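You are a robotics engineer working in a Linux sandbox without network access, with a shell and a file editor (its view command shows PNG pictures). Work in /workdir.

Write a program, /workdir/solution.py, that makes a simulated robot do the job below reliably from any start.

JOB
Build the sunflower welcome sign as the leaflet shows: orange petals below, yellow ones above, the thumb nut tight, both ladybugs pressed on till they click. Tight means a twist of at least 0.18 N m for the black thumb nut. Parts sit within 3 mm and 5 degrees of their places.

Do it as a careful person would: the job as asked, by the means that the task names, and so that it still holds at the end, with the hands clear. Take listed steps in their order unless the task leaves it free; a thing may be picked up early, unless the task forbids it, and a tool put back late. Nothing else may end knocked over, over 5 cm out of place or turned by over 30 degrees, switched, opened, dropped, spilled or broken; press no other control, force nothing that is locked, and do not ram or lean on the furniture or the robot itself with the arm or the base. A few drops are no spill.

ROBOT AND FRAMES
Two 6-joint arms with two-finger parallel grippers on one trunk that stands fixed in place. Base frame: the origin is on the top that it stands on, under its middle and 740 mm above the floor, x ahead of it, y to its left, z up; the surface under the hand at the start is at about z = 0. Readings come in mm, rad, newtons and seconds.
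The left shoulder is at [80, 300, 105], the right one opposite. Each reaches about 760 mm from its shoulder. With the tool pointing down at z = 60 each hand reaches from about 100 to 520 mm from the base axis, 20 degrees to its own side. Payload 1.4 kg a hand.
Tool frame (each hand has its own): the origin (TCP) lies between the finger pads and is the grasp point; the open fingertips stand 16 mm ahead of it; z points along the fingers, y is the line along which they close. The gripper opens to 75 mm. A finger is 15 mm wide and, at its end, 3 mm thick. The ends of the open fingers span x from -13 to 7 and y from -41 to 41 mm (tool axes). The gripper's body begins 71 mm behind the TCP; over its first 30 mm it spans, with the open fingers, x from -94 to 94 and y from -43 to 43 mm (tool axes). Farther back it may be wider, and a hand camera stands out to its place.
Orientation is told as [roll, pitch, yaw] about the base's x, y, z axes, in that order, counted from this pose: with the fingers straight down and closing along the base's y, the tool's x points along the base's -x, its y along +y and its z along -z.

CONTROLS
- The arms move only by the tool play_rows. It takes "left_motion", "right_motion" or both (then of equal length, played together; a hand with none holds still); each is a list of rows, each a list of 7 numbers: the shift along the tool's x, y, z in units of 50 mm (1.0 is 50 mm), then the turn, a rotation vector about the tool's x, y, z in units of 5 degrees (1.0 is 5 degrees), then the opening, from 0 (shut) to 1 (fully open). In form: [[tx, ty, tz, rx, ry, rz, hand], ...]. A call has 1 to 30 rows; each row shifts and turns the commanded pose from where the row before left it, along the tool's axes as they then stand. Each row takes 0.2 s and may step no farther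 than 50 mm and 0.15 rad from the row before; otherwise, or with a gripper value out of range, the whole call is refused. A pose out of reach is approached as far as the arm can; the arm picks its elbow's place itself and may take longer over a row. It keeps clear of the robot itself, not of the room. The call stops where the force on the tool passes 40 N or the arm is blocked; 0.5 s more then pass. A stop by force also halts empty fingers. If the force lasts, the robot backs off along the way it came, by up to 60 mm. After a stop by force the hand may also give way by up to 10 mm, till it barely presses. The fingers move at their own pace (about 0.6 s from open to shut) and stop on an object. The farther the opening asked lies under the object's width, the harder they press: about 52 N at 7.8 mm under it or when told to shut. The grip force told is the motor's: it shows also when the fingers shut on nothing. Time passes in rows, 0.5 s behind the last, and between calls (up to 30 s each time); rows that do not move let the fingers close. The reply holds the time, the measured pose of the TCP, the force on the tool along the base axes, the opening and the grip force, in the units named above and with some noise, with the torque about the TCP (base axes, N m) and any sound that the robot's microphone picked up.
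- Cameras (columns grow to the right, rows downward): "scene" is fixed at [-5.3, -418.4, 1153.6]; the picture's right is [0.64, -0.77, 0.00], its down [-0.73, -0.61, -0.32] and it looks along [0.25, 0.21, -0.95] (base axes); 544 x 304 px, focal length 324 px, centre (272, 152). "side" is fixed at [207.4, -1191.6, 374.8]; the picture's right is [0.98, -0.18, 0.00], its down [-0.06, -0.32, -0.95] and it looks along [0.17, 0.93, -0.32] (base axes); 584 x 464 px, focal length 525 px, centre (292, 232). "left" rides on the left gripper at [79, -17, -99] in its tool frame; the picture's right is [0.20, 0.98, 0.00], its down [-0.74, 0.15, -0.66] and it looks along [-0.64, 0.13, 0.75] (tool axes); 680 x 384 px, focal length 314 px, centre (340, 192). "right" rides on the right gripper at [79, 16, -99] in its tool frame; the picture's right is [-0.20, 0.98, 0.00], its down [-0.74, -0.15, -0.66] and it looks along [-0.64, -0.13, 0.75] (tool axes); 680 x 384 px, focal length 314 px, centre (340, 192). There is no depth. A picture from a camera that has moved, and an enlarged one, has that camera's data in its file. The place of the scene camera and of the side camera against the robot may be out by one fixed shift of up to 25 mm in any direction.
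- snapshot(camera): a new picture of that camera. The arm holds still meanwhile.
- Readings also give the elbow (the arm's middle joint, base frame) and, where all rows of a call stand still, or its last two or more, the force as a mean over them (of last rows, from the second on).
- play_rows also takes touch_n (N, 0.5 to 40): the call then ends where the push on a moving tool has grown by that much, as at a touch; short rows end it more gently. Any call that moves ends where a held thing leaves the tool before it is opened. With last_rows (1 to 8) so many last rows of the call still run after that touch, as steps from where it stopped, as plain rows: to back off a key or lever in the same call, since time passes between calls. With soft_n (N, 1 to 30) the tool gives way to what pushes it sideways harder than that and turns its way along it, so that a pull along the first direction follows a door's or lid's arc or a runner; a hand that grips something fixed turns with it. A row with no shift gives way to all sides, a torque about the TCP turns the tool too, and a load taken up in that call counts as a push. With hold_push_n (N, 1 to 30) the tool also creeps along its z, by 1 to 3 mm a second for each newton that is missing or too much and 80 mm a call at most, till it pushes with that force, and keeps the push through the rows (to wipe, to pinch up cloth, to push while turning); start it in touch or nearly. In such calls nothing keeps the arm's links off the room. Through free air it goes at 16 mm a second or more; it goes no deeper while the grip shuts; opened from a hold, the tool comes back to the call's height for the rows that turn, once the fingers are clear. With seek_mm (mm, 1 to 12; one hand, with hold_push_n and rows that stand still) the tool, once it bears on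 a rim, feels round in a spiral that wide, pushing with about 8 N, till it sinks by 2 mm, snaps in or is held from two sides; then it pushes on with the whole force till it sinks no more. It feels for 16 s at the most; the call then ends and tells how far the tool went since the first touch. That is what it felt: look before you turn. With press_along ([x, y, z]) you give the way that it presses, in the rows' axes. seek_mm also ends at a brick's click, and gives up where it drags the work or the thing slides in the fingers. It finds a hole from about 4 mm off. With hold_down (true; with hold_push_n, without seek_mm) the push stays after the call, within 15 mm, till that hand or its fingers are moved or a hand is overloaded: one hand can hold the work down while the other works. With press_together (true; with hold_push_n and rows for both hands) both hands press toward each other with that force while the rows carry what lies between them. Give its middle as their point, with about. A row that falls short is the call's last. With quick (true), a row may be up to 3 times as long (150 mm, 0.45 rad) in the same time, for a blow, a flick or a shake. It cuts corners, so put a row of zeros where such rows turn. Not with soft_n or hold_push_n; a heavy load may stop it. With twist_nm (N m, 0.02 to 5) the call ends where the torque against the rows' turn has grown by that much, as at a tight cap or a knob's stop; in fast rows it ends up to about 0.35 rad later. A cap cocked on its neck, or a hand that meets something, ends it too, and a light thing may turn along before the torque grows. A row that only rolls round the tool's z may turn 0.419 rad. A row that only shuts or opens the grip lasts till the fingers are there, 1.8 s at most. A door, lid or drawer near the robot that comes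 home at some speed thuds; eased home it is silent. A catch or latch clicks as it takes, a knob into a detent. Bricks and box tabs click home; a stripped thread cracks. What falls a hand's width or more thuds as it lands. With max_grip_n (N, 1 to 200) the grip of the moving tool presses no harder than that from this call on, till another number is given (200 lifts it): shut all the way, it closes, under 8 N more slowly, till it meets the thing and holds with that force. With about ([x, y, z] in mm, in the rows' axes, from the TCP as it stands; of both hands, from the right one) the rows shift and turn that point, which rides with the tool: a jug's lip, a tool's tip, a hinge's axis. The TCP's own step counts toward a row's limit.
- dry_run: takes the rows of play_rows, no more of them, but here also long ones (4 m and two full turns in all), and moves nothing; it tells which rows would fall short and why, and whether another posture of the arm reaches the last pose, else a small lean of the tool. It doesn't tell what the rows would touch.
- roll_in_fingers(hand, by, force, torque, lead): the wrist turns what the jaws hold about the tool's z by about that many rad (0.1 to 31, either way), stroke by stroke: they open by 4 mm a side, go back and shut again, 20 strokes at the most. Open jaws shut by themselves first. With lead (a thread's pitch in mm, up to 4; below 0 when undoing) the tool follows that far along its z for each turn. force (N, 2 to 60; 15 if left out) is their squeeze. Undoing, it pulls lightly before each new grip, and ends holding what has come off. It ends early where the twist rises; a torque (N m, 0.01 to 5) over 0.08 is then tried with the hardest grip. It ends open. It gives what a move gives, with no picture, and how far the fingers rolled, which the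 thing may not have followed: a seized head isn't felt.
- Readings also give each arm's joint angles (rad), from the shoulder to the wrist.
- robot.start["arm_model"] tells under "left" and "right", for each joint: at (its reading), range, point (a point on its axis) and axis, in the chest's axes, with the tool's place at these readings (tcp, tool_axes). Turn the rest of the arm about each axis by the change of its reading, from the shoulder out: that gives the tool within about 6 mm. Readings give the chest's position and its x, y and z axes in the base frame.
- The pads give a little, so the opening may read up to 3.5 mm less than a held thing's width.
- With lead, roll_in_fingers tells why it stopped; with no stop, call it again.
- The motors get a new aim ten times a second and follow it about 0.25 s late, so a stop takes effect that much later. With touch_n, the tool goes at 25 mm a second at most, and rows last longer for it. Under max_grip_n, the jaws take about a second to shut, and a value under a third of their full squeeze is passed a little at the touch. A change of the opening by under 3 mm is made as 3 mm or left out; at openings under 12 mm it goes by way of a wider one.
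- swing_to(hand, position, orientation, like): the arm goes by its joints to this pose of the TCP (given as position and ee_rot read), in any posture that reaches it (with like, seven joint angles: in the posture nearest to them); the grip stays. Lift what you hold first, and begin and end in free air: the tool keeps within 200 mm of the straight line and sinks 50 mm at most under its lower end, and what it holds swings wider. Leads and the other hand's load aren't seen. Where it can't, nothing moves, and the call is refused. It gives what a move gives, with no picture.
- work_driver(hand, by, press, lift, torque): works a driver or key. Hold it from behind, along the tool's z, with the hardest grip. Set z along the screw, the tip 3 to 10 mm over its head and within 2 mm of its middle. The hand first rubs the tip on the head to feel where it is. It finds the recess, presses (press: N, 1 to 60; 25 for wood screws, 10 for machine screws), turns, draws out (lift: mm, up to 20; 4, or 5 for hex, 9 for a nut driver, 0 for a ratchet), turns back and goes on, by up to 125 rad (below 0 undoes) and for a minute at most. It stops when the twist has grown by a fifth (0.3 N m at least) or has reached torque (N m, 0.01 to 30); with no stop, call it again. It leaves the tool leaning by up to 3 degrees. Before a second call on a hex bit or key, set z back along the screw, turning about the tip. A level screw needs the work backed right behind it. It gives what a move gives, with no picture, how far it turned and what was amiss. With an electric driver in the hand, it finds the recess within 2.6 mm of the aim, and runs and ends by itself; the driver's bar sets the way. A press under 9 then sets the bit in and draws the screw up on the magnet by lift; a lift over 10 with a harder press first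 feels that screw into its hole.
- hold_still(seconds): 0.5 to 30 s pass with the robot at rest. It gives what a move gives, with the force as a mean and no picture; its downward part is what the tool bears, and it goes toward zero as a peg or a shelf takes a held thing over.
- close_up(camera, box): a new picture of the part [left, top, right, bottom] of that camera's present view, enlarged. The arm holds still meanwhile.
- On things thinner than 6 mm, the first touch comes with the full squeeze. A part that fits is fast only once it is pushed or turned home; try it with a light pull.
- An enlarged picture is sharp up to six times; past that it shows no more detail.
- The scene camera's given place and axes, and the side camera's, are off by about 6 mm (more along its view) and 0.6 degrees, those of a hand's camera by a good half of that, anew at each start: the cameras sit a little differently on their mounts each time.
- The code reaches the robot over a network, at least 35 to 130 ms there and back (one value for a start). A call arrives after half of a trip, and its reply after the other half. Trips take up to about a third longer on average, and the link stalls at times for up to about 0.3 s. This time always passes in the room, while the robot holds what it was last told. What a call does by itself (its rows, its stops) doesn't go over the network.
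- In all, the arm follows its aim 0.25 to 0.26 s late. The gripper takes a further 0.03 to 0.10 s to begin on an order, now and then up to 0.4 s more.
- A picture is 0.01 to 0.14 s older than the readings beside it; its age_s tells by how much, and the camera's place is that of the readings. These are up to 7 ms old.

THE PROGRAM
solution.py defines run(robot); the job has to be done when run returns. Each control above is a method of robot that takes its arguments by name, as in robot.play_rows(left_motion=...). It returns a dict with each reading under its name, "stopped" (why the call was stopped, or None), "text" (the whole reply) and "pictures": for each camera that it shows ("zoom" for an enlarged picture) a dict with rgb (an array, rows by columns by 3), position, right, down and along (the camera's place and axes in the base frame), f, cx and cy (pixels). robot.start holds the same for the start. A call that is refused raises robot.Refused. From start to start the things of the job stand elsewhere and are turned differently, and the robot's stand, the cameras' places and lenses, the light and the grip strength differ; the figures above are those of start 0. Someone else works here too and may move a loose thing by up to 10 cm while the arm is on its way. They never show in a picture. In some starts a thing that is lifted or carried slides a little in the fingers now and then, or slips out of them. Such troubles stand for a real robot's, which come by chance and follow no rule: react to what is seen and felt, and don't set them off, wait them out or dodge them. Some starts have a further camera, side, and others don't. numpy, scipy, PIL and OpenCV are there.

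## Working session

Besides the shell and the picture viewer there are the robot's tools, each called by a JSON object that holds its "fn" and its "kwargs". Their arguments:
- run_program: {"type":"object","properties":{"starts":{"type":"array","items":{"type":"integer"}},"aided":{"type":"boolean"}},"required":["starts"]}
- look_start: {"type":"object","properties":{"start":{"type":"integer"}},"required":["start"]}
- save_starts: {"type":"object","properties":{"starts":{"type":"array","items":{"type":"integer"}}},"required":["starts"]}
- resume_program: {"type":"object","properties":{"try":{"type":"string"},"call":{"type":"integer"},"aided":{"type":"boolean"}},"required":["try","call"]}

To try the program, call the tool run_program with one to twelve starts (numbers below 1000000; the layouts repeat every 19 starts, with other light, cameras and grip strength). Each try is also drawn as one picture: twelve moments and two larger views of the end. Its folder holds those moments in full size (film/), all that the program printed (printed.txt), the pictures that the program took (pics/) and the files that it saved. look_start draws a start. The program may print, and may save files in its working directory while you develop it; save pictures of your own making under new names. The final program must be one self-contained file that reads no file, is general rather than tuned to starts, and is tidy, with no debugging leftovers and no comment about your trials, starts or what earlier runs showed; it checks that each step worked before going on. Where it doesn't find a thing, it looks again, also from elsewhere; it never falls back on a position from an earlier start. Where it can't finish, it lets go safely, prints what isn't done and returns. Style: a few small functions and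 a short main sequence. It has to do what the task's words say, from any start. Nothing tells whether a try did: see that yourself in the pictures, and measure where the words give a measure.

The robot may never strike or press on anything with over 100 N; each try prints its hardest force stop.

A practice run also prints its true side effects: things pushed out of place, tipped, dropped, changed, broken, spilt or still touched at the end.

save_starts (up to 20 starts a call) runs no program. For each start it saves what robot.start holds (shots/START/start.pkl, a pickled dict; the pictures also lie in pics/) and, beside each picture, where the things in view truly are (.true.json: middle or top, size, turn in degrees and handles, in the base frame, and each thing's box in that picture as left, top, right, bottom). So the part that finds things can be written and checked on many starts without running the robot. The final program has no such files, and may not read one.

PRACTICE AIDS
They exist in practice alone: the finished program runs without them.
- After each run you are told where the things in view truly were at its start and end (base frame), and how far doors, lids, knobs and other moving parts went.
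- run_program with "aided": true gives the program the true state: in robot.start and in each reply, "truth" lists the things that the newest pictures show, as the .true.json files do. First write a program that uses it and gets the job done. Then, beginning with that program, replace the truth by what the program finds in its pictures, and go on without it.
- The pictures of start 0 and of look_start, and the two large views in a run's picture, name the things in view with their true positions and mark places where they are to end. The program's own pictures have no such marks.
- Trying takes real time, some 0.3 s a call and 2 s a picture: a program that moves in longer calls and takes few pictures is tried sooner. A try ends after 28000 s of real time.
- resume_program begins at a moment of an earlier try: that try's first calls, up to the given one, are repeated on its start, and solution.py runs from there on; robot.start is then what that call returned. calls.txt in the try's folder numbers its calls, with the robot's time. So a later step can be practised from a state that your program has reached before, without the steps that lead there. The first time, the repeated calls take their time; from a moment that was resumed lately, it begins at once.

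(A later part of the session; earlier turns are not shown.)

```bash
cd /workdir; cat src/c_arm.py; cat src/dbg.py
```

```text
# ---------------------------------------------------------------- the arms

DOWN = pose(ry=pi)                                          # the tool, fingers down
ROW = np.array([50] * 3 + [pi / 36] * 3)                    # the units of a row
FRICTION = np.array([10, 22, -20, 17, 17, -16]) / 1000      # how far each joint may stick
STIFFNESS = np.array([80, 80, 80, 10, 10, 10]) * 1000       # of each joint, in N mm per rad
FADE = np.linspace(1.4, 0.6, 8)                             # a shake that dies away
BACK = pose(z=-45)                                          # from a grasp to where the hand looks at it


class Arm:
    """One arm. Postures are joint readings; calibration turns them into true poses."""

    def __init__(self, robot, side):
        self.robot, self.side = robot, side
        model = {key: np.array(value) for key, value in robot.start['arm_model'][side].items()}
        chest = frame(robot.start['chest position'], robot.start['chest axes'])
        self.moving = np.ptp(model['range'], axis=1) > 0.1
        self.rest, self.limits = model['at'][self.moving], model['range'][self.moving].T
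        self.pivots = carry(chest, model['point'][self.moving])
        axes = model['axis'][self.moving] @ chest[:3, :3].T
        self.axes = axes / norm(axes, axis=1)[:, None]
        upper, fore = np.diff(self.pivots[1:4], axis=0)
        self.limits[0, 2] = self.rest[2] - np.arccos(upper @ fore / norm(upper) / norm(fore)) + 0.28   # never straight
        self.screws = np.zeros((6, 4, 4))
        self.screws[:, :3, :3] = np.cross(np.eye(3), self.axes[:, None])
        self.screws[:, :3, 3] = np.cross(self.pivots, self.axes)
        self.home = chest @ frame(model['tcp'], model['tool_axes'])
        self.base = pose(*self.pivots[0, :2])
        self.neighbour = Thing(PARKED_ARM, pose(*self.pivots[0, :2] * [1, -1]))
        self.bias = np.zeros(14)        # what the joints' readings lack, the tool's shift and turn, the base's lean
        self.error = pose()             # what else the last picture showed amiss
        self.sag = np.zeros(6)          # the readings less the command, at rest
        self.refused = []               # postures in which it would meet the robot
        self.opening, self.held, self.grip = 75, None, None     # grip: the held part in the tool's frame
        self.calibrated = False
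        self.read(robot.start)
        picture = robot.start['pictures'][side]
        self.mount = inv(self.flange(self.q)) @ nominal_camera(picture)
        self.cast = table_colour(picture['rgb'])
        self.sight = View(picture, self.mount, self.cast)       # the camera in the tool's frame
        self.lookouts = self.high_postures()
        self.fresh = np.ones(len(self.lookouts))
        self.anchor()

    def links(self, q):
        turns = (q - self.rest)[..., None, None]
        joints = np.eye(4) + np.sin(turns) * self.screws + (1 - np.cos(turns)) * (self.screws @ self.screws)
        for k in range(1, 6):
            joints[..., k, :, :] = joints[..., k - 1, :, :] @ joints[..., k, :, :]
        return joints

    def flange(self, q):
        """The tool's pose as the robot reads it."""
        return self.links(q)[..., 5, :, :] @ self.home

    def stance(self, bias):
        """How the whole arm truly stands against its readings."""
        return self.error @ self.base @ pose(0, 0, 0, *bias[..., 12:].T) @ inv(self.base)

    def tool(self, q, change=0):
        """The tool's true pose."""
        bias = self.bias + change
        return self.stance(bias) @ self.flange(q + bias[..., :6]) @ pose(*bias[..., 6:12].T)

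    def radius(self, T):
        """How far a pose lies from the arm's upright axis."""
        return norm(T[..., :2, 3] - self.base[:2, 3], axis=-1)

    def bearing(self, T):
        return np.arctan2(T[..., 1, 3] - self.base[1, 3], T[..., 0, 3] - self.base[0, 3])

    def joints_for(self, T, seed):
        """The joint angles that bring the flange nearest to T, and whether they get it there."""
        q = seed + np.zeros(T.shape[:-2] + (6,))
        for _ in range(20):
            links = self.links(q)
            now, turned = links[..., 5, :, :] @ self.home, links[..., :3, :3]
            axes = (turned @ self.axes[..., None])[..., 0]
            levers = now[..., None, :3, 3] - (turned @ self.pivots[..., None])[..., 0] - links[..., :3, 3]
            J = np.concatenate([np.cross(axes, levers), 200 * axes], -1)
            swing = np.cross(now[..., :3, :3], T[..., :3, :3], axis=-2).sum(-1)
            miss = np.concatenate([(T - now)[..., :3, 3], 100 * swing], -1)
            if (np.abs(miss) < 0.01).all():
                break
            step = np.linalg.solve(J @ J.swapaxes(-1, -2) + 50 * np.eye(6), J @ miss[..., None])[..., 0]
            step /= np.maximum(1, 2 * np.abs(step).max(-1, keepdims=True))
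            q = np.clip(q + step, self.limits[0] - 0.1, self.limits[1] + 0.1)
        return q, (norm(miss, axis=-1) < 0.5) & (np.abs((T - now)[..., :3, :3]).max((-1, -2)) < 0.1)

    def solve(self, T, seed=None, margin=0.07):
        """The posture that puts the tool at T, and whether there is one."""
        if seed is None:
            seed = self.rest + self.bearing(T)[..., None] * np.eye(6)[0] * self.axes[0, 2]
        q, ok = self.joints_for(inv(self.stance(self.bias)) @ T @ inv(pose(*self.bias[6:12])), seed + self.bias[:6])
        q = q - self.bias[:6]
        return q, ok & ((q > self.limits[0] + margin) & (q < self.limits[1] - margin)).all(-1)

    def high_postures(self):
        """Many postures from which the camera overlooks some of the table."""
        low, high = (-2.2, 210, 70, -0.5, -0.25, -1.8), (2.2, 520, 170, 0.3, 0.25, 1.8)
        bearing, radius, z, pitch, lean, roll = np.random.default_rng(0).uniform(low, high, (3000, 6)).T
        tools = self.base @ pose(rz=bearing) @ pose(radius, 0, z, lean, pitch) @ pose(rz=roll) @ DOWN
        q, ok = self.solve(tools, margin=0.12)
        return q[ok & ((self.tool(q) @ self.mount)[:, 2, 3] > 170)]

    def sees(self, q, points):
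        """Whether the camera would have each point in near and open sight from each posture."""
        local = carry(inv(self.tool(q)), points)
        pixels = self.sight.project(local)
        clear = (pixels[..., 1] < 150) | (np.abs(pixels[..., 0] - 340) > 265)
        between = (np.abs(local[..., 1] - self.mount[1, 3]) < 0.16 * (local[..., 2] + 99)) & (pixels[..., 1] < 300)
        return self.sight.shows(pixels) & (clear | between) & (norm(local, axis=-1) < 400)

    def read(self, reply):
        turn = Rotation.from_euler('xyz', reply[self.side + '_ee_rot']).as_rotvec()
        seed = np.array(reply[self.side + '_joint angles'])[self.moving]
        self.width, self.reply = reply[self.side + '_width'], reply
        self.follow(pose(*reply[self.side + '_position'], *turn) @ DOWN, seed)
        if self.held and any(sound in reply['text'].partition('heard:')[2] for sound in ('snap', 'click')):
            self.held.clicked = True

    def follow(self, flange, seed):
        self.q = self.joints_for(flange, seed)[0]
        if self.held:
            self.held.T = self.tool(self.q) @ self.grip

    def anchor(self):
        """Commands the posture that the arm is in, so that later rows start from a known pose."""
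        self.command = np.clip(self.q, self.limits[0] + 0.02, self.limits[1] - 0.02)
        T = self.flange(self.command)
        turn = Rotation.from_matrix((T @ DOWN)[:3, :3]).as_euler('xyz')
        with suppress(self.robot.Refused):
            self.read(self.robot.swing_to(hand=self.side, position=T[:3, 3].tolist(), orientation=turn.tolist(),
                                          like=self.reply[self.side + '_joint angles']))

    def rows(self, path):
        poses = self.flange(np.vstack([self.command, path]))
        steps = twist(inv(poses[:-1]) @ poses[1:]) / ROW
        return {self.side + '_motion': [[*row, self.opening / 75] for row in steps.tolist()]}

    def allowed(self, path):
        """Whether the robot would follow the path without meeting itself."""
        sparse = path[np.unique(np.linspace(0, len(path) - 1, 12).round().astype(int))]
        return 'short' not in self.robot.dry_run(**self.rows(sparse))['text']

    def play(self, path, **limits):
        """Follows the postures; tells whether a rising torque ended that early."""
        for first in range(0, len(path), 30):
            self.read(self.robot.play_rows(**self.rows(path[first:first + 30]), **limits))
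            self.command, reason = path[first:first + 30][-1], self.reply['stopped']
            if 'out of reach' in self.reply['text']:
                self.refused.append(self.command)
                reason = reason or 'the arm fell short'
            if reason:
                self.anchor()
                if 'torque' in reason:
                    return True
                raise Setback(reason)
        return False

    def line(self, start, end):
        """Postures from start to end, a row apart."""
        probes = self.flange(np.linspace(start, end, 11))
        shift, turn = apart(probes[:-1], probes[1:])
        return np.linspace(start, end, int(10 * max(shift.max() / 35, turn.max() / 0.12)) + 2)[1:]

    def straight(self, T, stride):
        """Postures along the straight way of the tool to T, a stride apart."""
        start = self.tool(self.command + self.sag)
        shift, turn = apart(start, T)
        steps = np.linspace(0, twist(inv(start) @ T), int(max(shift / stride, turn / 0.03)) + 2)[1:]
        path, ok = self.solve(start @ pose(*steps.T), self.q, margin=0.03)
        if not ok.all():
            raise Setback('the way is out of reach')
        return path

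    def shake_along(self, path, fade):
        """Follows the postures with a shake that keeps the joints from sticking, and lets that die away."""
        strength = np.r_[np.full(len(path) - 1, 1.1), fade]
        path = np.vstack([path[:-1], path[[-1] * len(fade)]])
        load = max(1, self.radius(self.tool(path[-1])) / 370)
        shake = FRICTION * [1, load, load, 1, 1, 1] * (strength * (-1) ** np.arange(len(path))[::-1])[:, None]
        self.play(np.vstack([np.repeat(path + shake, 2, 0), path[-1:]]) - self.sag)

    def glide(self, T, stride=6, fade=FADE):
        """Moves the tool straight to T."""
        self.shake_along(self.straight(T, stride), fade)

    def settle(self, T, within=np.inf):
        """Glides to T in free air, again if it ends too far off, and notes how far the joints sag there."""
        for _ in range(3):
            self.glide(T)
            self.sag = np.clip(0.4 * self.sag + 0.6 * (self.q - self.command), -0.02, 0.02)
            if apart(T, self.tool(self.q))[0] < within:
                return

    def lift(self, height=25):
        """Draws the tool straight up or, where it does not reach there, back along its axis."""
        tool = self.tool(self.q)
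        for T in (pose(z=height) @ tool, pose(z=height / 2) @ tool @ pose(z=-height), tool @ BACK):
            if self.solve(T, self.q, margin=0.04)[1]:
                return self.glide(T, 12, FADE[-2:])

    def press(self, force):
        """Bends the joints so that the held part bears straight down with the force, and eases off again."""
        heights = (self.tool(self.q + 1e-4 * np.eye(7, 6, -1)) @ self.grip)[:, 2, 3]
        bend = force * (heights[0] - heights[1:]) / 1e-4 / STIFFNESS
        self.play(self.command + np.outer(np.interp(range(18), [0, 8, 14, 17], [0, 1, 1, 0]), bend))

    def drive(self, path, **limits):
        """Follows the postures without a shake, each joint commanded ahead by its friction."""
        ahead = 0.9 * np.abs(FRICTION) * np.clip(np.gradient(path, axis=0) / 0.002, -1, 1)
        return self.play((path + ahead - self.sag)[1:], **limits)

    def set_opening(self, opening, **limits):
        if min(opening, 75) != self.opening:
            self.opening = min(opening, 75)
            self.play(np.array([self.command] * 3), **limits)

    def view(self):
        picture = self.robot.snapshot(camera=self.side)['pictures'][self.side]
        self.error = pose()
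        self.follow(nominal_camera(picture) @ inv(self.mount), self.q)
        return View(picture, self.tool(self.q) @ self.sight.T, self.cast)

    def gripper(self):
        return Thing(Kind('gripper', 'black', fingers(self.width) + gripper_body(self.width)), self.tool(self.q))

    def body(self):
        """The whole arm, generously, as something that blocks the sight."""
        joints = carry(self.links(self.q + self.bias[:6]), self.pivots[:, None])
        cube = np.column_stack(grid(*[(-48, 48)] * 3))
        centres, radii = self.spheres(self.q, self.width)
        hand = centres[:, None] + cube * (radii[:, None, None] + 15) / 55
        pieces = [joints[1:3] + cube, joints[2:4] + cube, np.vstack([joints[3:] + cube, hand])]
        return Thing(Kind('arm', None, [Solid(None, piece.reshape(-1, 3)) for piece in pieces], None), pose())

    def find_fingers(self):
        """Measures where the camera sits against the open fingers; tells whether they were seen well."""
        view, gripper = self.view(), self.gripper()
        fit([view], [gripper], [], [Slack(gripper.T, (4, 4, 4, 0.004, 0.004, 0.004), [gripper])], (18, 9, 4, 2, 2))
        if gripper.support > 0.7:
            self.sight.T = inv(gripper.T) @ view.T
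        return gripper.support > 0.7

    def spheres(self, q, opening, load=True):
        """Centres and radii of spheres that cover the hand, its camera, the wrist and the load."""
        z, across, face, side = grid([15.6, 12, 8, 3, -3, -11, -22, -35], np.linspace(0, 1, 5), (0, 1), (1, -1))
        far, thick = (np.interp(z, [-35, -10.7, 15.6], row) for row in ([-51, -28, -4], [18, 7.4, 2.8]))
        tips = np.c_[7 + (far - 7) * across, side * (opening / 2 + face * thick * (1 - 0.7 * across)), z, 0 * z]
        x, y = grid([-88, -60, -30, 0], np.array([-1, -0.5, 0, 0.5, 1]) * (opening / 2 + 22))
        body = np.c_[x, y, np.where(np.abs(y) > opening / 2, -54, -76), np.full(len(x), 18)]
        balls = np.vstack([tips, body, (88, self.mount[1, 3], -112, 27), (40, 8, -116, 18), (-44, 0, -120, 40)])
        if load and self.held:
            underside = carry(self.grip, footprint(self.held.kind))
            balls = np.vstack([balls, np.c_[underside, np.zeros(len(underside))]])
        wrist = carry(self.links(q + self.bias[:6])[..., 4, :, :] @ self.home, np.array([[-112, 0, -163]]))
        return np.concatenate([carry(self.tool(q), balls[:, :3]), wrist], -2), np.r_[balls[:, 3], 52]

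    def room(self, q, opening, things, load=True):
        """How far the hand stays from the table and the things in these postures, up to 30 mm."""
        rooms = []
        for some in np.array_split(q.reshape(-1, 6), q.size // 1500 + 1):
            centres, radii = self.spheres(some, opening, load)
            gaps = clearance(centres, things + [self.neighbour], radii + 30)
            rooms.append((np.minimum(gaps, centres[..., 2]) - radii).min(-1))
        return np.concatenate(rooms).reshape(q.shape[:-1])


# ---- development only
import time, pickle, builtins
np.set_printoptions(precision=2, suppress=True, linewidth=200)
_n = [0]; _B = [None]; CAP = [2600]
_log = open('log.txt', 'w')
def print(*a):
    builtins.print(*a, file=_log, flush=True)
def now(): return max(a.reply['time'] for a in _B[0].arms) if _B[0] else 0
def draw(view, things, scene, name):
    im = view.rgb[..., ::-1].astype(np.uint8).copy()
    for t in things:
        o = outline(view, t, scene + view.blockers)
        for p in o[1]: cv2.circle(im, tuple(int(x) for x in p + .5), 0, (255, 255, 0) if t.support > .55 else (255, 0, 255), -1)
    cv2.imwrite(name, im[::-1, ::-1])
def tw(T): return (twist(T) * [1, 1, 1, 57.3, 57.3, 57.3]).round(1)
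def xyt(T): return np.r_[T[:3, 3], 57.3 * np.arccos(np.clip(T[2, 2], -1, 1)), 57.3 * np.arctan2(T[1, 0], T[0, 0])].round()
_fit = fit
def fit(views, things, known, slacks, reaches, shared=0):
    r = _fit(views, things, known, slacks, reaches, shared)
    if tuple(reaches[-2:]) == (2, 2) or tuple(reaches[-2:]) == (3, 2):
        _n[0] += 1
        draw(views[0], things, things + known, f'f{_n[0]:03d}.jpg')
        print(f'   fit{_n[0]}', *[(s.used * [1, 1, 1, 57.3, 57.3, 57.3]).round(1) for s in slacks[:2]], ' '.join(f'{t.kind.name[:2]}{t.support:.2f}/{t.edges:.0f}' for t in things if t.edges))
    return r
def wrap(owner, name, before=None, after=None):
    get, put = (owner.__getitem__, owner.__setitem__) if isinstance(owner, dict) else (partial(getattr, owner), partial(setattr, owner))
    f = get(name)
    def g(*a, **k):
        if before: before(*a, **k)
        r = f(*a, **k)
        if after: after(r, *a, **k)
        return r
    put(name, g)
G = globals()
wrap(G, 'pick', lambda b, t: print(f'{t.part.kind.name} {t.arm.side} cost {t.cost:.1f}', xyt(t.part.T), 'r', int(t.arm.radius(t.part.T)), 'grip', xyt(t.grip @ inv(TIP)), 'open', t.opening, 't', now()),
     lambda r, b, t: print('    width', t.arm.width, 'grip', xyt(inv(t.arm.grip) @ inv(TIP))))
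wrap(G, 'seat', lambda b, a, p: print('  seat', xyt(p.T), 'grip', xyt(inv(a.grip) @ inv(TIP)), round(a.held.support, 2), 't', now()))
wrap(G, 'put_down', lambda b, a, T: print('  ferry', xyt(T), 'grip', xyt(inv(a.grip) @ inv(TIP)), round(a.held.support, 2), 't', now()))
wrap(G, 'line_up', None, lambda r, b, a, p: print('    lined', tw(inv(p.T) @ a.held.T), round(a.held.support, 2), (a.sag * 1000).round()))
wrap(G, 'lower', None, lambda r, a, T: print('    down', r, tw(inv(T) @ a.held.T), a.reply[a.side + '_force']))
wrap(G, 'sink', None, lambda r, a, T: print('      sink', tw(inv(T) @ a.held.T), a.reply[a.side + '_force'], now()))
wrap(G, 'tug', lambda b, t: print(f'TUG {t.part.kind.name} {t.arm.side} cost {t.cost:.1f}', xyt(t.part.T), 't', now()))
wrap(Arm, 'drive', None, lambda r, a, p, **k: print('    stroke', r, len(p), k, 'J6', p[0, 5].round(2), a.q[5].round(2), 'T', a.reply[a.side + '_ft_torque'], 'nut', tw(inv(_B[0].board.T @ FLOWER) @ _B[0].seated(NUT)[0].T)[:3], round(_B[0].seated(NUT)[0].support, 2), xyt(_B[0].board.T), now()))
wrap(G, 'admit', lambda b, P: [print('    sits', round(min(misfit(p, q) for q in P), 1), tw(inv(min(P, key=partial(misfit, p)).T) @ p.T), round(p.support, 2), int(p.edges)) for p in b.strays])
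wrap(Arm, 'press', None, lambda r, a, f, **k: print('    PRESS', f, a.held.clicked, now()))
wrap(Bench, 'search', lambda b, k: print('  SEARCH', k.name, now()))
wrap(Bench, 'take_bearings', None, lambda r, b: print('  BEARINGS', [sum(t.kind is k for t in b.loose) for k in PARTS], xyt(b.board.T), [(a.bias[12:] * 1000).round() for a in b.arms], now()))
def _stray(r, views, part, known, dice):
    _n[0] += 1
    print(f'  HUNT{_n[0]}', part.kind.name, xyt(part.T), '->', xyt(r.T), round(r.support, 2), int(r.edges), now())
    for k, v in enumerate(views): draw(v, [r], [r] + known, f'f{_n[0]:03d}_{k}.jpg')
    _P(open(f'hunt{_n[0]}.pkl', 'wb')).dump(([(v.rgb.astype(np.uint8), v.T, v.f, v.middle, v.blockers) for v in views], part, known))
wrap(G, 'find_stray', None, _stray)
wrap(Arm, 'settle', None, lambda r, a, T, within=np.inf: within < 99 and apart(T, a.tool(a.q))[0] > within and print('    UNSETTLED', (a.tool(a.q) - T)[:3, 3]))

class TimeUp(Exception): pass
class Counted:
    def __init__(self, robot, n=0): self._r, self._n = robot, n
    def __getattr__(self, name):
        value = getattr(self._r, name)
        if name in ('start', 'Refused'): return value
        def call(**kw):
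            self._n += 1
            r = value(**kw)
            if name == 'dry_run' and 'short' in r['text'] and not QUIET: print('    DRY', r['text'][:200])
            return r
        return call
QUIET = False
class _P(pickle.Pickler):
    def persistent_id(self, o):
        if isinstance(o, Counted): return 'ROBOT'
        if isinstance(o, type) and globals().get(o.__name__) is o: return o.__name__
        if isinstance(o, Kind) or o is TABLE:
            for k, v in globals().items():
                if v is o: return k
def checkpoint(bench):
    for arm in bench.arms:
        arm.reply = {k: v for k, v in arm.reply.items() if k != 'pictures'}
    sights = [arm.sight for arm in bench.arms]
    for v in sights: v.rgb = v.linear = v.unlike = None
    _P(open(f'ck{bench.robot._n}.pkl', 'wb')).dump((bench, bench.robot._scene))
    print('== checkpoint', bench.robot._n)
def _before_recover(bench):
    checkpoint(bench)
    if now() > CAP[0]: raise TimeUp()
wrap(G, 'recover', _before_recover)
def unpickle(path, counted=None):
    class U(pickle.Unpickler):
        def persistent_load(self, pid): return counted if pid == 'ROBOT' else globals()[pid]
    return U(open(path, 'rb')).load()
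def restore(robot, path):
    counted = Counted(robot, int(path.split('ck')[-1][:-4]))
    bench, counted._scene = unpickle(path, counted)
    robot.start.setdefault('pictures', {})['scene'] = counted._scene
    _B[0] = bench
    return bench
def begin(robot):
    if RESUME: return restore(robot, RESUME)
    counted = Counted(robot); counted._scene = robot.start['pictures']['scene']
    _B[0] = Bench(counted)
    return _B[0]

def snap(robot, arm, tag):
    ims = []
    for cam in ('scene', 'side', arm.side):
        try: ims.append(robot.snapshot(camera=cam)['pictures'][cam]['rgb'][..., ::-1])
        except Exception: pass
    h = max(i.shape[0] for i in ims)
    cv2.imwrite(f's{tag}.jpg', np.hstack([np.pad(i, ((0, h - len(i)), (0, 0), (0, 0))) for i in ims]))
def _after_read(r, self, reply):
    text = reply.get('text', '')
    if 'heard' in text: print('    HEARD', text.partition('heard')[2][:40].split('\n')[0], reply['time'])
    if (reply.get('stopped') and 'sank' not in reply['stopped']) or 'out of reach' in text:
        print('    STOP', reply['time'], reply['stopped'], 'tool', xyt(self.tool(self.q) @ inv(TIP)), 'q', self.q.round(2), 'F', reply[self.side + '_force'], text[text.find('out of reach'):][:200].replace('\n', ' | '))
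        if 'force' in str(reply['stopped']) or 'blocked' in str(reply['stopped']): snap(self.robot, self, int(reply['time']))
wrap(Arm, 'read', None, _after_read)
def do_step(bench, step):
    for count in range(1 + sum(p.kind is step[0] for p in bench.placed), len(step[2]) + 1):
        if not persist(bench, partial(add_part, step=step, count=count)):
            print('GAVE UP', step[0].name)
            return False
    return True
RESUME = None
```

```bash
cd /workdir; cat src/d_bench.py; cat src/e_x5.py src/keys.py
```

```text
# ---------------------------------------------------------------- what is on the table

SEATED = (0.3, 0.3, 0.15, 0.003, 0.003, 0.015)      # spreads: a part on its pegs,
SCREWED = (0.01, 0.01, 1, 1e-4, 1e-4, 1e-4)         # the nut along its thread,
DOUBTFUL = (3, 3, 3, 0.08, 0.08, 0.1)               # a part that may have missed them,
HELD = (3, 1, 1.5, 0.02, 0.05, 0.05)                # a part in the fingers,
RESTING = (0.4, 0.4, 0.03, 2e-4, 2e-4, 0.002)       # the board since the last picture,
CALIBRATED = (1, 1, 1, 0.003, 0.003, 0.003)         # a hand against its calibration,
BIAS = np.array([0.025] * 6 + [1] * 3 + [0.005] * 3 + [0.015] * 2)     # an arm that is not calibrated yet
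SPOTS = CELLS[5::10, 5::10].reshape(-1, 3)
TABLE = Thing(None, pose())


class Bench:
    """The two arms and what is known of the things around them."""

    def __init__(self, robot):
        self.robot = robot
        self.arms = [Arm(robot, 'right'), Arm(robot, 'left')]
        self.fixed = [Thing(TRUNK, pose())]
        self.board, self.board_lost = None, True
        self.placed, self.loose = [], []            # the parts on their pegs, and those flat on the table
        self.strays, self.lost = [], None           # a part that is neither, and one that has to be sought
        self.glimpses = []                          # colours on the table that no flat part explains
        self.extent = np.array([arm.base[:2, 3] for arm in self.arms])
        self.unseen = np.ones(len(SPOTS))           # how much each spot is worth a look
        self.doubt = np.diag(np.r_[BIAS, BIAS, 0, 0, 0] ** 2)   # of both biases and the board's x, y and turn
        self.scene_error, self.dice, self.setbacks = pose(), np.random.default_rng(0), 0

    def sign(self):
        return [self.board] + self.placed if self.board else []

    def seated(self, kind):
        return [part for part in self.placed if part.kind is kind]

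    def things(self):
        return self.fixed + self.sign() + self.loose + self.strays

    def on_table(self, points):
        """Whether the points lie among the arms' bases and all that has been seen on the table."""
        sides = ConvexHull(self.extent).equations
        return (points[:, :2] @ sides[:, :2].T + sides[:, 2] < 0).all(1)

    def route(self, arm, goal):
        """A free path to the posture, no higher than it has to be; None if there is none."""
        ends, tall = np.array([arm.command, goal]), self.things() + [Thing(CLUTTER, pose())]
        least, tools, paths = min(arm.room(ends, arm.width, self.things()).min(), 15), arm.tool(ends), []
        for rise in (0, 20, 40, 65, 95, 130):
            above, ok = arm.solve(pose(z=rise) @ tools, ends)
            up, over = np.where(ok[:, None], above, ends - np.outer(rise / arm.radius(tools), np.eye(6)[1]))
            legs = [arm.line(arm.command, up), arm.line(up, over), arm.line(over, goal)]
            if len(legs[1]) == 1 or arm.room(np.linspace(up, over, 4 * len(legs[1])), arm.width, tall).min() > 18:
                room = arm.room(np.vstack(legs), arm.width, self.things()).min()
                paths.append((room, np.vstack([np.vstack([leg, leg[-1:]]) for leg in legs] if rise else legs[1])))
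                if room > least - 3:
                    break
        room, path = max(paths, key=lambda choice: choice[0], default=(-np.inf, None))
        return path if room > min(least - 3, 3) else None

    def go(self, arm, goal, then=None):
        """Moves the arm to a posture, unless that or the one to follow cannot be reached."""
        for other in self.arms:
            if other is not arm:
                self.park(other)
        path = self.route(arm, goal - arm.sag)
        if path is None or not arm.allowed(path if then is None else np.vstack([path, then])):
            return False
        arm.play(np.vstack([path, path[-1:]]))
        return True

    def park(self, arm, bearing=1.1):
        """Swings the arm out to its own side."""
        goal = arm.solve(arm.base @ pose(rz=np.sign(arm.base[1, 3]) * bearing) @ pose(270, 0, 135) @ DOWN)[0]
        if np.abs(arm.command - goal).max() > 0.1:
            path = self.route(arm, goal)
            if path is None:
                raise Setback(f'the {arm.side} arm has no free way')
            arm.play(path)

    def overlook(self, arms, points, worth=1):
        """Moves one of the arms to a fresh place from which it sees many of the points; gives that arm."""
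        choices = []
        for arm in arms:
            gain = np.concatenate([(arm.sees(q, points) * worth).sum(1) for q in np.array_split(arm.lookouts, 20)])
            gain = gain * arm.fresh * (1 - 0.1 * np.abs(arm.lookouts - arm.q).max(1))
            choices += [(gain[k], arm, k) for k in np.argsort(-gain)[:60]]
        for _, arm, k in sorted(choices, key=lambda choice: -choice[0]):
            q, arm.fresh[k] = arm.lookouts[k], 0.2
            if arm.room(q, arm.width, self.things()) > 25 and self.go(arm, q):
                arm.fresh = np.minimum(arm.fresh, 0.2 + norm((arm.lookouts - q) * [0.4, 1, 1, 1, 2, 0.6], axis=1))
                return arm
        raise Setback('there is no place to look from')

    def look(self, arm):
        """Takes a picture, corrects the poses of the hand and of all things that it shows, and gives it."""
        view, gripper = arm.view(), arm.gripper()
        view.blockers = [gripper] + self.fixed + [other.body() for other in self.arms if other is not arm]
        held = [arm.held] if arm.held else []
        known, effect = self.sign() + self.strays + held, self.effect(arm)
        before, shared = [thing.T for thing in known], effect @ self.doubt @ effect.T
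        slacks = [Slack(gripper.T, CALIBRATED, [view, gripper] + held), slack_of(self.board, RESTING, self.placed)]
        slacks += [slack_of(thing, spread, thing.riders) for things, spread in (
            (self.placed, SEATED), (self.seated(NUT), SCREWED), (self.strays, DOUBTFUL), (held, HELD))
            for thing in things]
        fit([view], known, [], slacks, (45, 30, 20, 12, 6) if shared.max() > 40 else (12, 6), shared)
        shown = view.open_cells(known)
        found = find_parts(view, shown, known, self.loose)
        slacks += [slack_of(thing, FLAT) for thing in found]
        left = fit([view], known + found, [], slacks, (8, 4, 2, 2), shared)
        if self.board.edges < 100 or self.board.support > 0.5:
            self.learn(effect, shared + block_diag(*[slack.covariance for slack in slacks[:2]]),
                       np.r_[slacks[0].used, slacks[1].used], left[:12, :12])
        else:
            for thing, T in zip(self.sign(), before):
                thing.T = T
        arm.error = gripper.T @ inv(arm.tool(arm.q))
        if held:
            arm.grip = inv(gripper.T) @ arm.held.T
        self.remember(found, shown)
        if self.board.edges > 300 and self.board.support < 0.4:
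            self.board_lost = True
            raise Setback('the board is not where it was')
        return view

    def effect(self, arm):
        """How the slacks of the hand and the board follow from the values that are in doubt."""
        effect, first = np.zeros((12, 31)), 14 * self.arms.index(arm)
        effect[:6, first:first + 14] = twist(inv(arm.tool(arm.q)) @ arm.tool(arm.q, 1e-4 * np.eye(14))).T / 1e-4
        effect[[6, 7, 11], [28, 29, 30]] = 1
        return effect

    def learn(self, effect, expected, used, left):
        """Carries what a picture told about the two slacks over to the arms' calibration."""
        self.unsettle(RESTING[0], RESTING[5])
        gain = self.doubt @ effect.T @ inv(expected)
        self.doubt += np.diag(np.r_[BIAS, BIAS, 0, 0, 0] / 60) ** 2 - gain @ (expected - left) @ gain.T
        for arm, change in zip(self.arms, (gain @ used)[:28].reshape(2, 14)):
            arm.bias += change

    def unsettle(self, shift, turn):
        """Notes that the board may have moved by about so much."""
        self.doubt[28:, 28:] += np.diag([shift, shift, turn]) ** 2

    def remember(self, found, shown):
        """Replaces the loose things in the shown cells by those found there."""
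        sure = [thing for thing in found if thing.support > 0.55]
        self.glimpses += [thing for thing in found if thing not in sure]
        self.loose = sure + [thing for thing in self.loose if share_shown(thing, shown) < 0.8
                             and all(apart(thing.T, other.T)[0] > 22 for other in sure)]
        self.extent = np.vstack([self.extent] + [thing.T[:2, 3] for thing in sure + self.sign()[:1] + self.fixed])
        self.unseen[cv2.erode(shown.view(np.uint8), np.ones((15, 15)))[5::10, 5::10].ravel() > 0] = 0

    def survey(self, bearing):
        """Maps the table with the scene camera, the arms swung out to that bearing."""
        for arm in self.arms:
            self.park(arm, bearing)
        picture = sharp_scene(self.robot)
        view = View(picture, self.scene_error @ nominal_camera(picture), table_colour(picture['rgb']))
        view.blockers = [arm.body() for arm in self.arms]
        if self.board_lost:
            self.find_board(view)
        aim = Slack(self.board.T, (20, 20, 20, 0.01, 0.01, 0.03), [view])
        fit([view], self.sign(), self.strays, [aim], (24, 12, 6, 3, 2))
        if self.board.support < 0.5:
            self.board_lost = True
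            raise Setback('the board is not where it was')
        self.scene_error, leaflet = view.T @ inv(nominal_camera(picture)), find_leaflet(view)
        if leaflet is not None:
            self.fixed[1:] = [Thing(LEAFLET, leaflet)]
        known = self.fixed + self.sign() + self.strays
        shown = view.open_cells(known)
        found = find_parts(view, shown, known, self.loose)
        fit([view], found, known, [slack_of(thing, FLAT) for thing in found] or [aim], (2, 2))
        self.remember(found, shown)

    def find_board(self, view):
        """Finds the board wherever it lies, either way round, and moves the sign there."""
        rough = find(view, BOARD, view.open_cells([]), least=0.25)
        if not rough:
            raise Setback('the board is not in sight')
        turns = rough[0].T @ pose(rz=[0, pi])
        if self.placed:
            turns = turns[[apart(turns, self.board.T)[1].argmin()]]
        board = best_fit([view], BOARD, turns, [], (20, 20, 15, 0.01, 0.01, 0.1), (30, 15, 8, 4, 2))
        self.board, (x, y, *_, turn) = self.board or board, twist(board.T)
        motion = pose(x, y, rz=turn) @ inv(self.board.T)
        for thing in self.sign():
            thing.T = motion @ thing.T
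        self.doubt = block_diag(self.doubt[:28, :28], np.diag([18, 18, 0.03]) ** 2)

    def calibrate(self, arm, views):
        """Measures the board from several places, and with it the errors of the arm's readings."""
        marks = np.vstack([BOARD.solids[0].corners[::8]] + [solid.centre for solid in BOARD.solids[1:]])
        for _ in range(3 * views):
            self.overlook([arm], carry(self.board.T, marks))
            with suppress(Setback):
                self.look(arm)
            views -= self.board.support > 0.5
            if not views:
                return
        raise Setback(f'the {arm.side} camera does not get the board measured')

    def take_bearings(self):
        """Finds the board afresh; the first time, it also calibrates the arms and maps all the table."""
        fresh = [arm for arm in self.arms if not arm.calibrated]
        for arm in fresh:
            for bearing in (1.1, 0.6, 1.5):
                if not arm.find_fingers():
                    self.park(arm, bearing)
                else:
                    break
        self.survey(1.1 + 0.4 * (self.setbacks % 3 == 2))
        for arm in fresh or self.arms[:1]:
            self.calibrate(arm, 1 if arm.calibrated else 4)
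            arm.calibrated = True
        self.board_lost = False
        if fresh:
            self.survey(0.1)

    def hunt(self, part):
        """Looks from three places for a part that lies anyhow, about where it was last known to be."""
        marks = np.column_stack(grid([-60, 0, 60], [-60, 0, 60], [20])) + np.r_[part.T[:2, 3], 0]
        self.strays = []
        views = [self.look(self.overlook(self.arms, marks)) for _ in range(3)]
        guess = find_stray(views, part, self.things(), self.dice)
        if guess.support > 0.55 and guess.edges > 60:
            part.T, part.support = guess.T, guess.support
            self.strays = [part]

    def search(self, kind):
        """Looks for a part of the kind: with the scene camera, then with the hands' cameras,
        and last wherever it may lie on top of something."""
        def found():
            return any(thing.kind is kind for thing in self.loose + self.strays)

        self.loose, self.strays, self.glimpses = [thing for thing in self.loose if thing.kind is not kind], [], []
        for bearing in (0.1, 1.1, 1.9):
            if not found():
                self.survey(bearing)
        for _ in range(6):
            if not found():
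                worth = (self.unseen + 0.02) * self.on_table(SPOTS)
                arm = self.overlook(self.arms, SPOTS, worth * (clearance(SPOTS + [0, 0, 4], self.things(), 20) > 5))
                self.unseen[arm.sees(arm.q, SPOTS)] *= 0.3
                self.look(arm)
        hints = sorted((thing for thing in self.glimpses if thing.kind is kind), key=lambda thing: -thing.support)
        for part in hints[:2] + [Thing(kind, self.board.T @ pose(x, 0, 100)) for x in (-80, 80)]:
            if not found():
                self.hunt(part)
        if not found():
            raise Setback(f'no {kind.name} is in sight')
_lower = lower
def lower(arm, goal):
    part = arm.held
    if part.kind is not BUG: return _lower(arm, goal)
    a = _B[0].dice.uniform(0, 2 * pi)
    def rep(tag): print('      ', tag, tw(inv(goal) @ part.T), arm.reply[arm.side + '_force'], part.clicked)
    for r in (2.6, 2, 1.4, 0.8, 0, -0.8):
        aim = goal @ pose(r * np.cos(a), r * np.sin(a))
        arm.settle(aim @ pose(z=11) @ inv(arm.grip))
        arm.glide(aim @ pose(z=3) @ inv(arm.grip), 2.5, FADE[-4:]); rep(f'light {r}')
        heights = (arm.tool(arm.q + 1e-4 * np.eye(7, 6, -1)) @ arm.grip)[:, 2, 3]
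        bend = (heights[0] - heights[1:]) / 1e-4 / STIFFNESS; base = arm.command
        for f in (4, 8, 12, 17, 22):
            arm.play(np.array([base + (f - 2) * bend] + [base + f * bend] * 3))
            if f in (8, 22) or part.clicked: rep(f'   f{f}')
            if part.clicked: break
        arm.play(np.array([base + f / 2 * bend, base]))
        if part.clicked:
            arm.glide(goal @ inv(arm.grip), 2.5, FADE[-4:]); rep('end')
            return True
    return False

def torque_test(bench, top):
    arm = bench.arms[0]
    path = stroke(bench, arm, 1.5)
    reach(bench, arm, pose(z=15) @ arm.tool(path[0]), arm.tool(path[0]))
    arm.settle(arm.tool(path[0])); arm.set_opening(0, max_grip_n=200)
    y0 = arm.tool(arm.q); out = []
    for q in path[1:]:
        arm.play(np.array([q] * 3) - arm.sag)
        t = abs(arm.reply['right_ft_torque'][2]); out.append((round(twist(inv(y0) @ arm.tool(arm.q))[5], 2), round(t, 2)))
        if t > top: break
    print('   torque test', [(float(a), float(b)) for a, b in out])
    arm.anchor(); arm.set_opening(58); arm.lift(15); b0 = bench.board.T
    bench.unsettle(3, 0.05); bench.look(arm); print('   board moved', tw(inv(b0) @ bench.board.T))

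def nut(bench, top):
    do_step(bench, STEPS[4])
    print('down', persist(bench, partial(turn_nut, span=3.6, squeeze=15, torque=0.12)))
    print('tight', persist(bench, partial(turn_nut, span=0.9, squeeze=200, torque=0.28)))
    try: torque_test(bench, top)
    except Setback as e: print('TORQUE TEST', e)

def run(robot):
    which = min(KEYS, key=lambda k: norm(np.array(robot.start['pictures']['scene']['position']) - KEYS[k]))
    bench = begin(robot); CAP[0] = 1000
    print('start', which)
    try:
        persist(bench, lambda b: True)
        if which in (1, 3, 12):
            for k in range(5): do_step(bench, STEPS[k])
        else:
            if which in (4, 2, 5, 13): nut(bench, 0.5 if which < 5 else 1.5)
            for k in (5, 6): do_step(bench, STEPS[k])
            if which not in (4, 2, 5, 13): nut(bench, 0.5)
    except TimeUp: print('TIME UP')
    checkpoint(bench)
    import resource
    print(time.process_time(), resource.getrusage(0).ru_maxrss // 1024)
KEYS = {0: [-5.3, -418.4, 1153.6], 1: [399.7, -83.3, 1229.6], 2: [331.6, -409.3, 1211.6], 3: [24.7, -427.0, 1132.6], 4: [13.9, -301.3, 1208.6], 5: [19.5, -206.2, 1144.5], 6: [-93.8, -226.5, 1158.8], 7: [359.6, -299.7, 1222.8], 8: [-128.6, -569.3, 1488.9], 9: [102.3, -92.5, 1186.7], 10: [42.9, -27.2, 1146.0], 11: [16.8, -147.9, 1188.1], 12: [63.7, -221.1, 1218.3], 13: [1.9, -284.1, 1187.9], 14: [-36.9, -196.4, 1232.7], 15: [-21.7, -396.9, 1198.4], 16: [-29.3, -209.9, 1161.4], 17: [118.1, -452.3, 1485.3], 18: [-67.4, -165.2, 1135.0]}
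```

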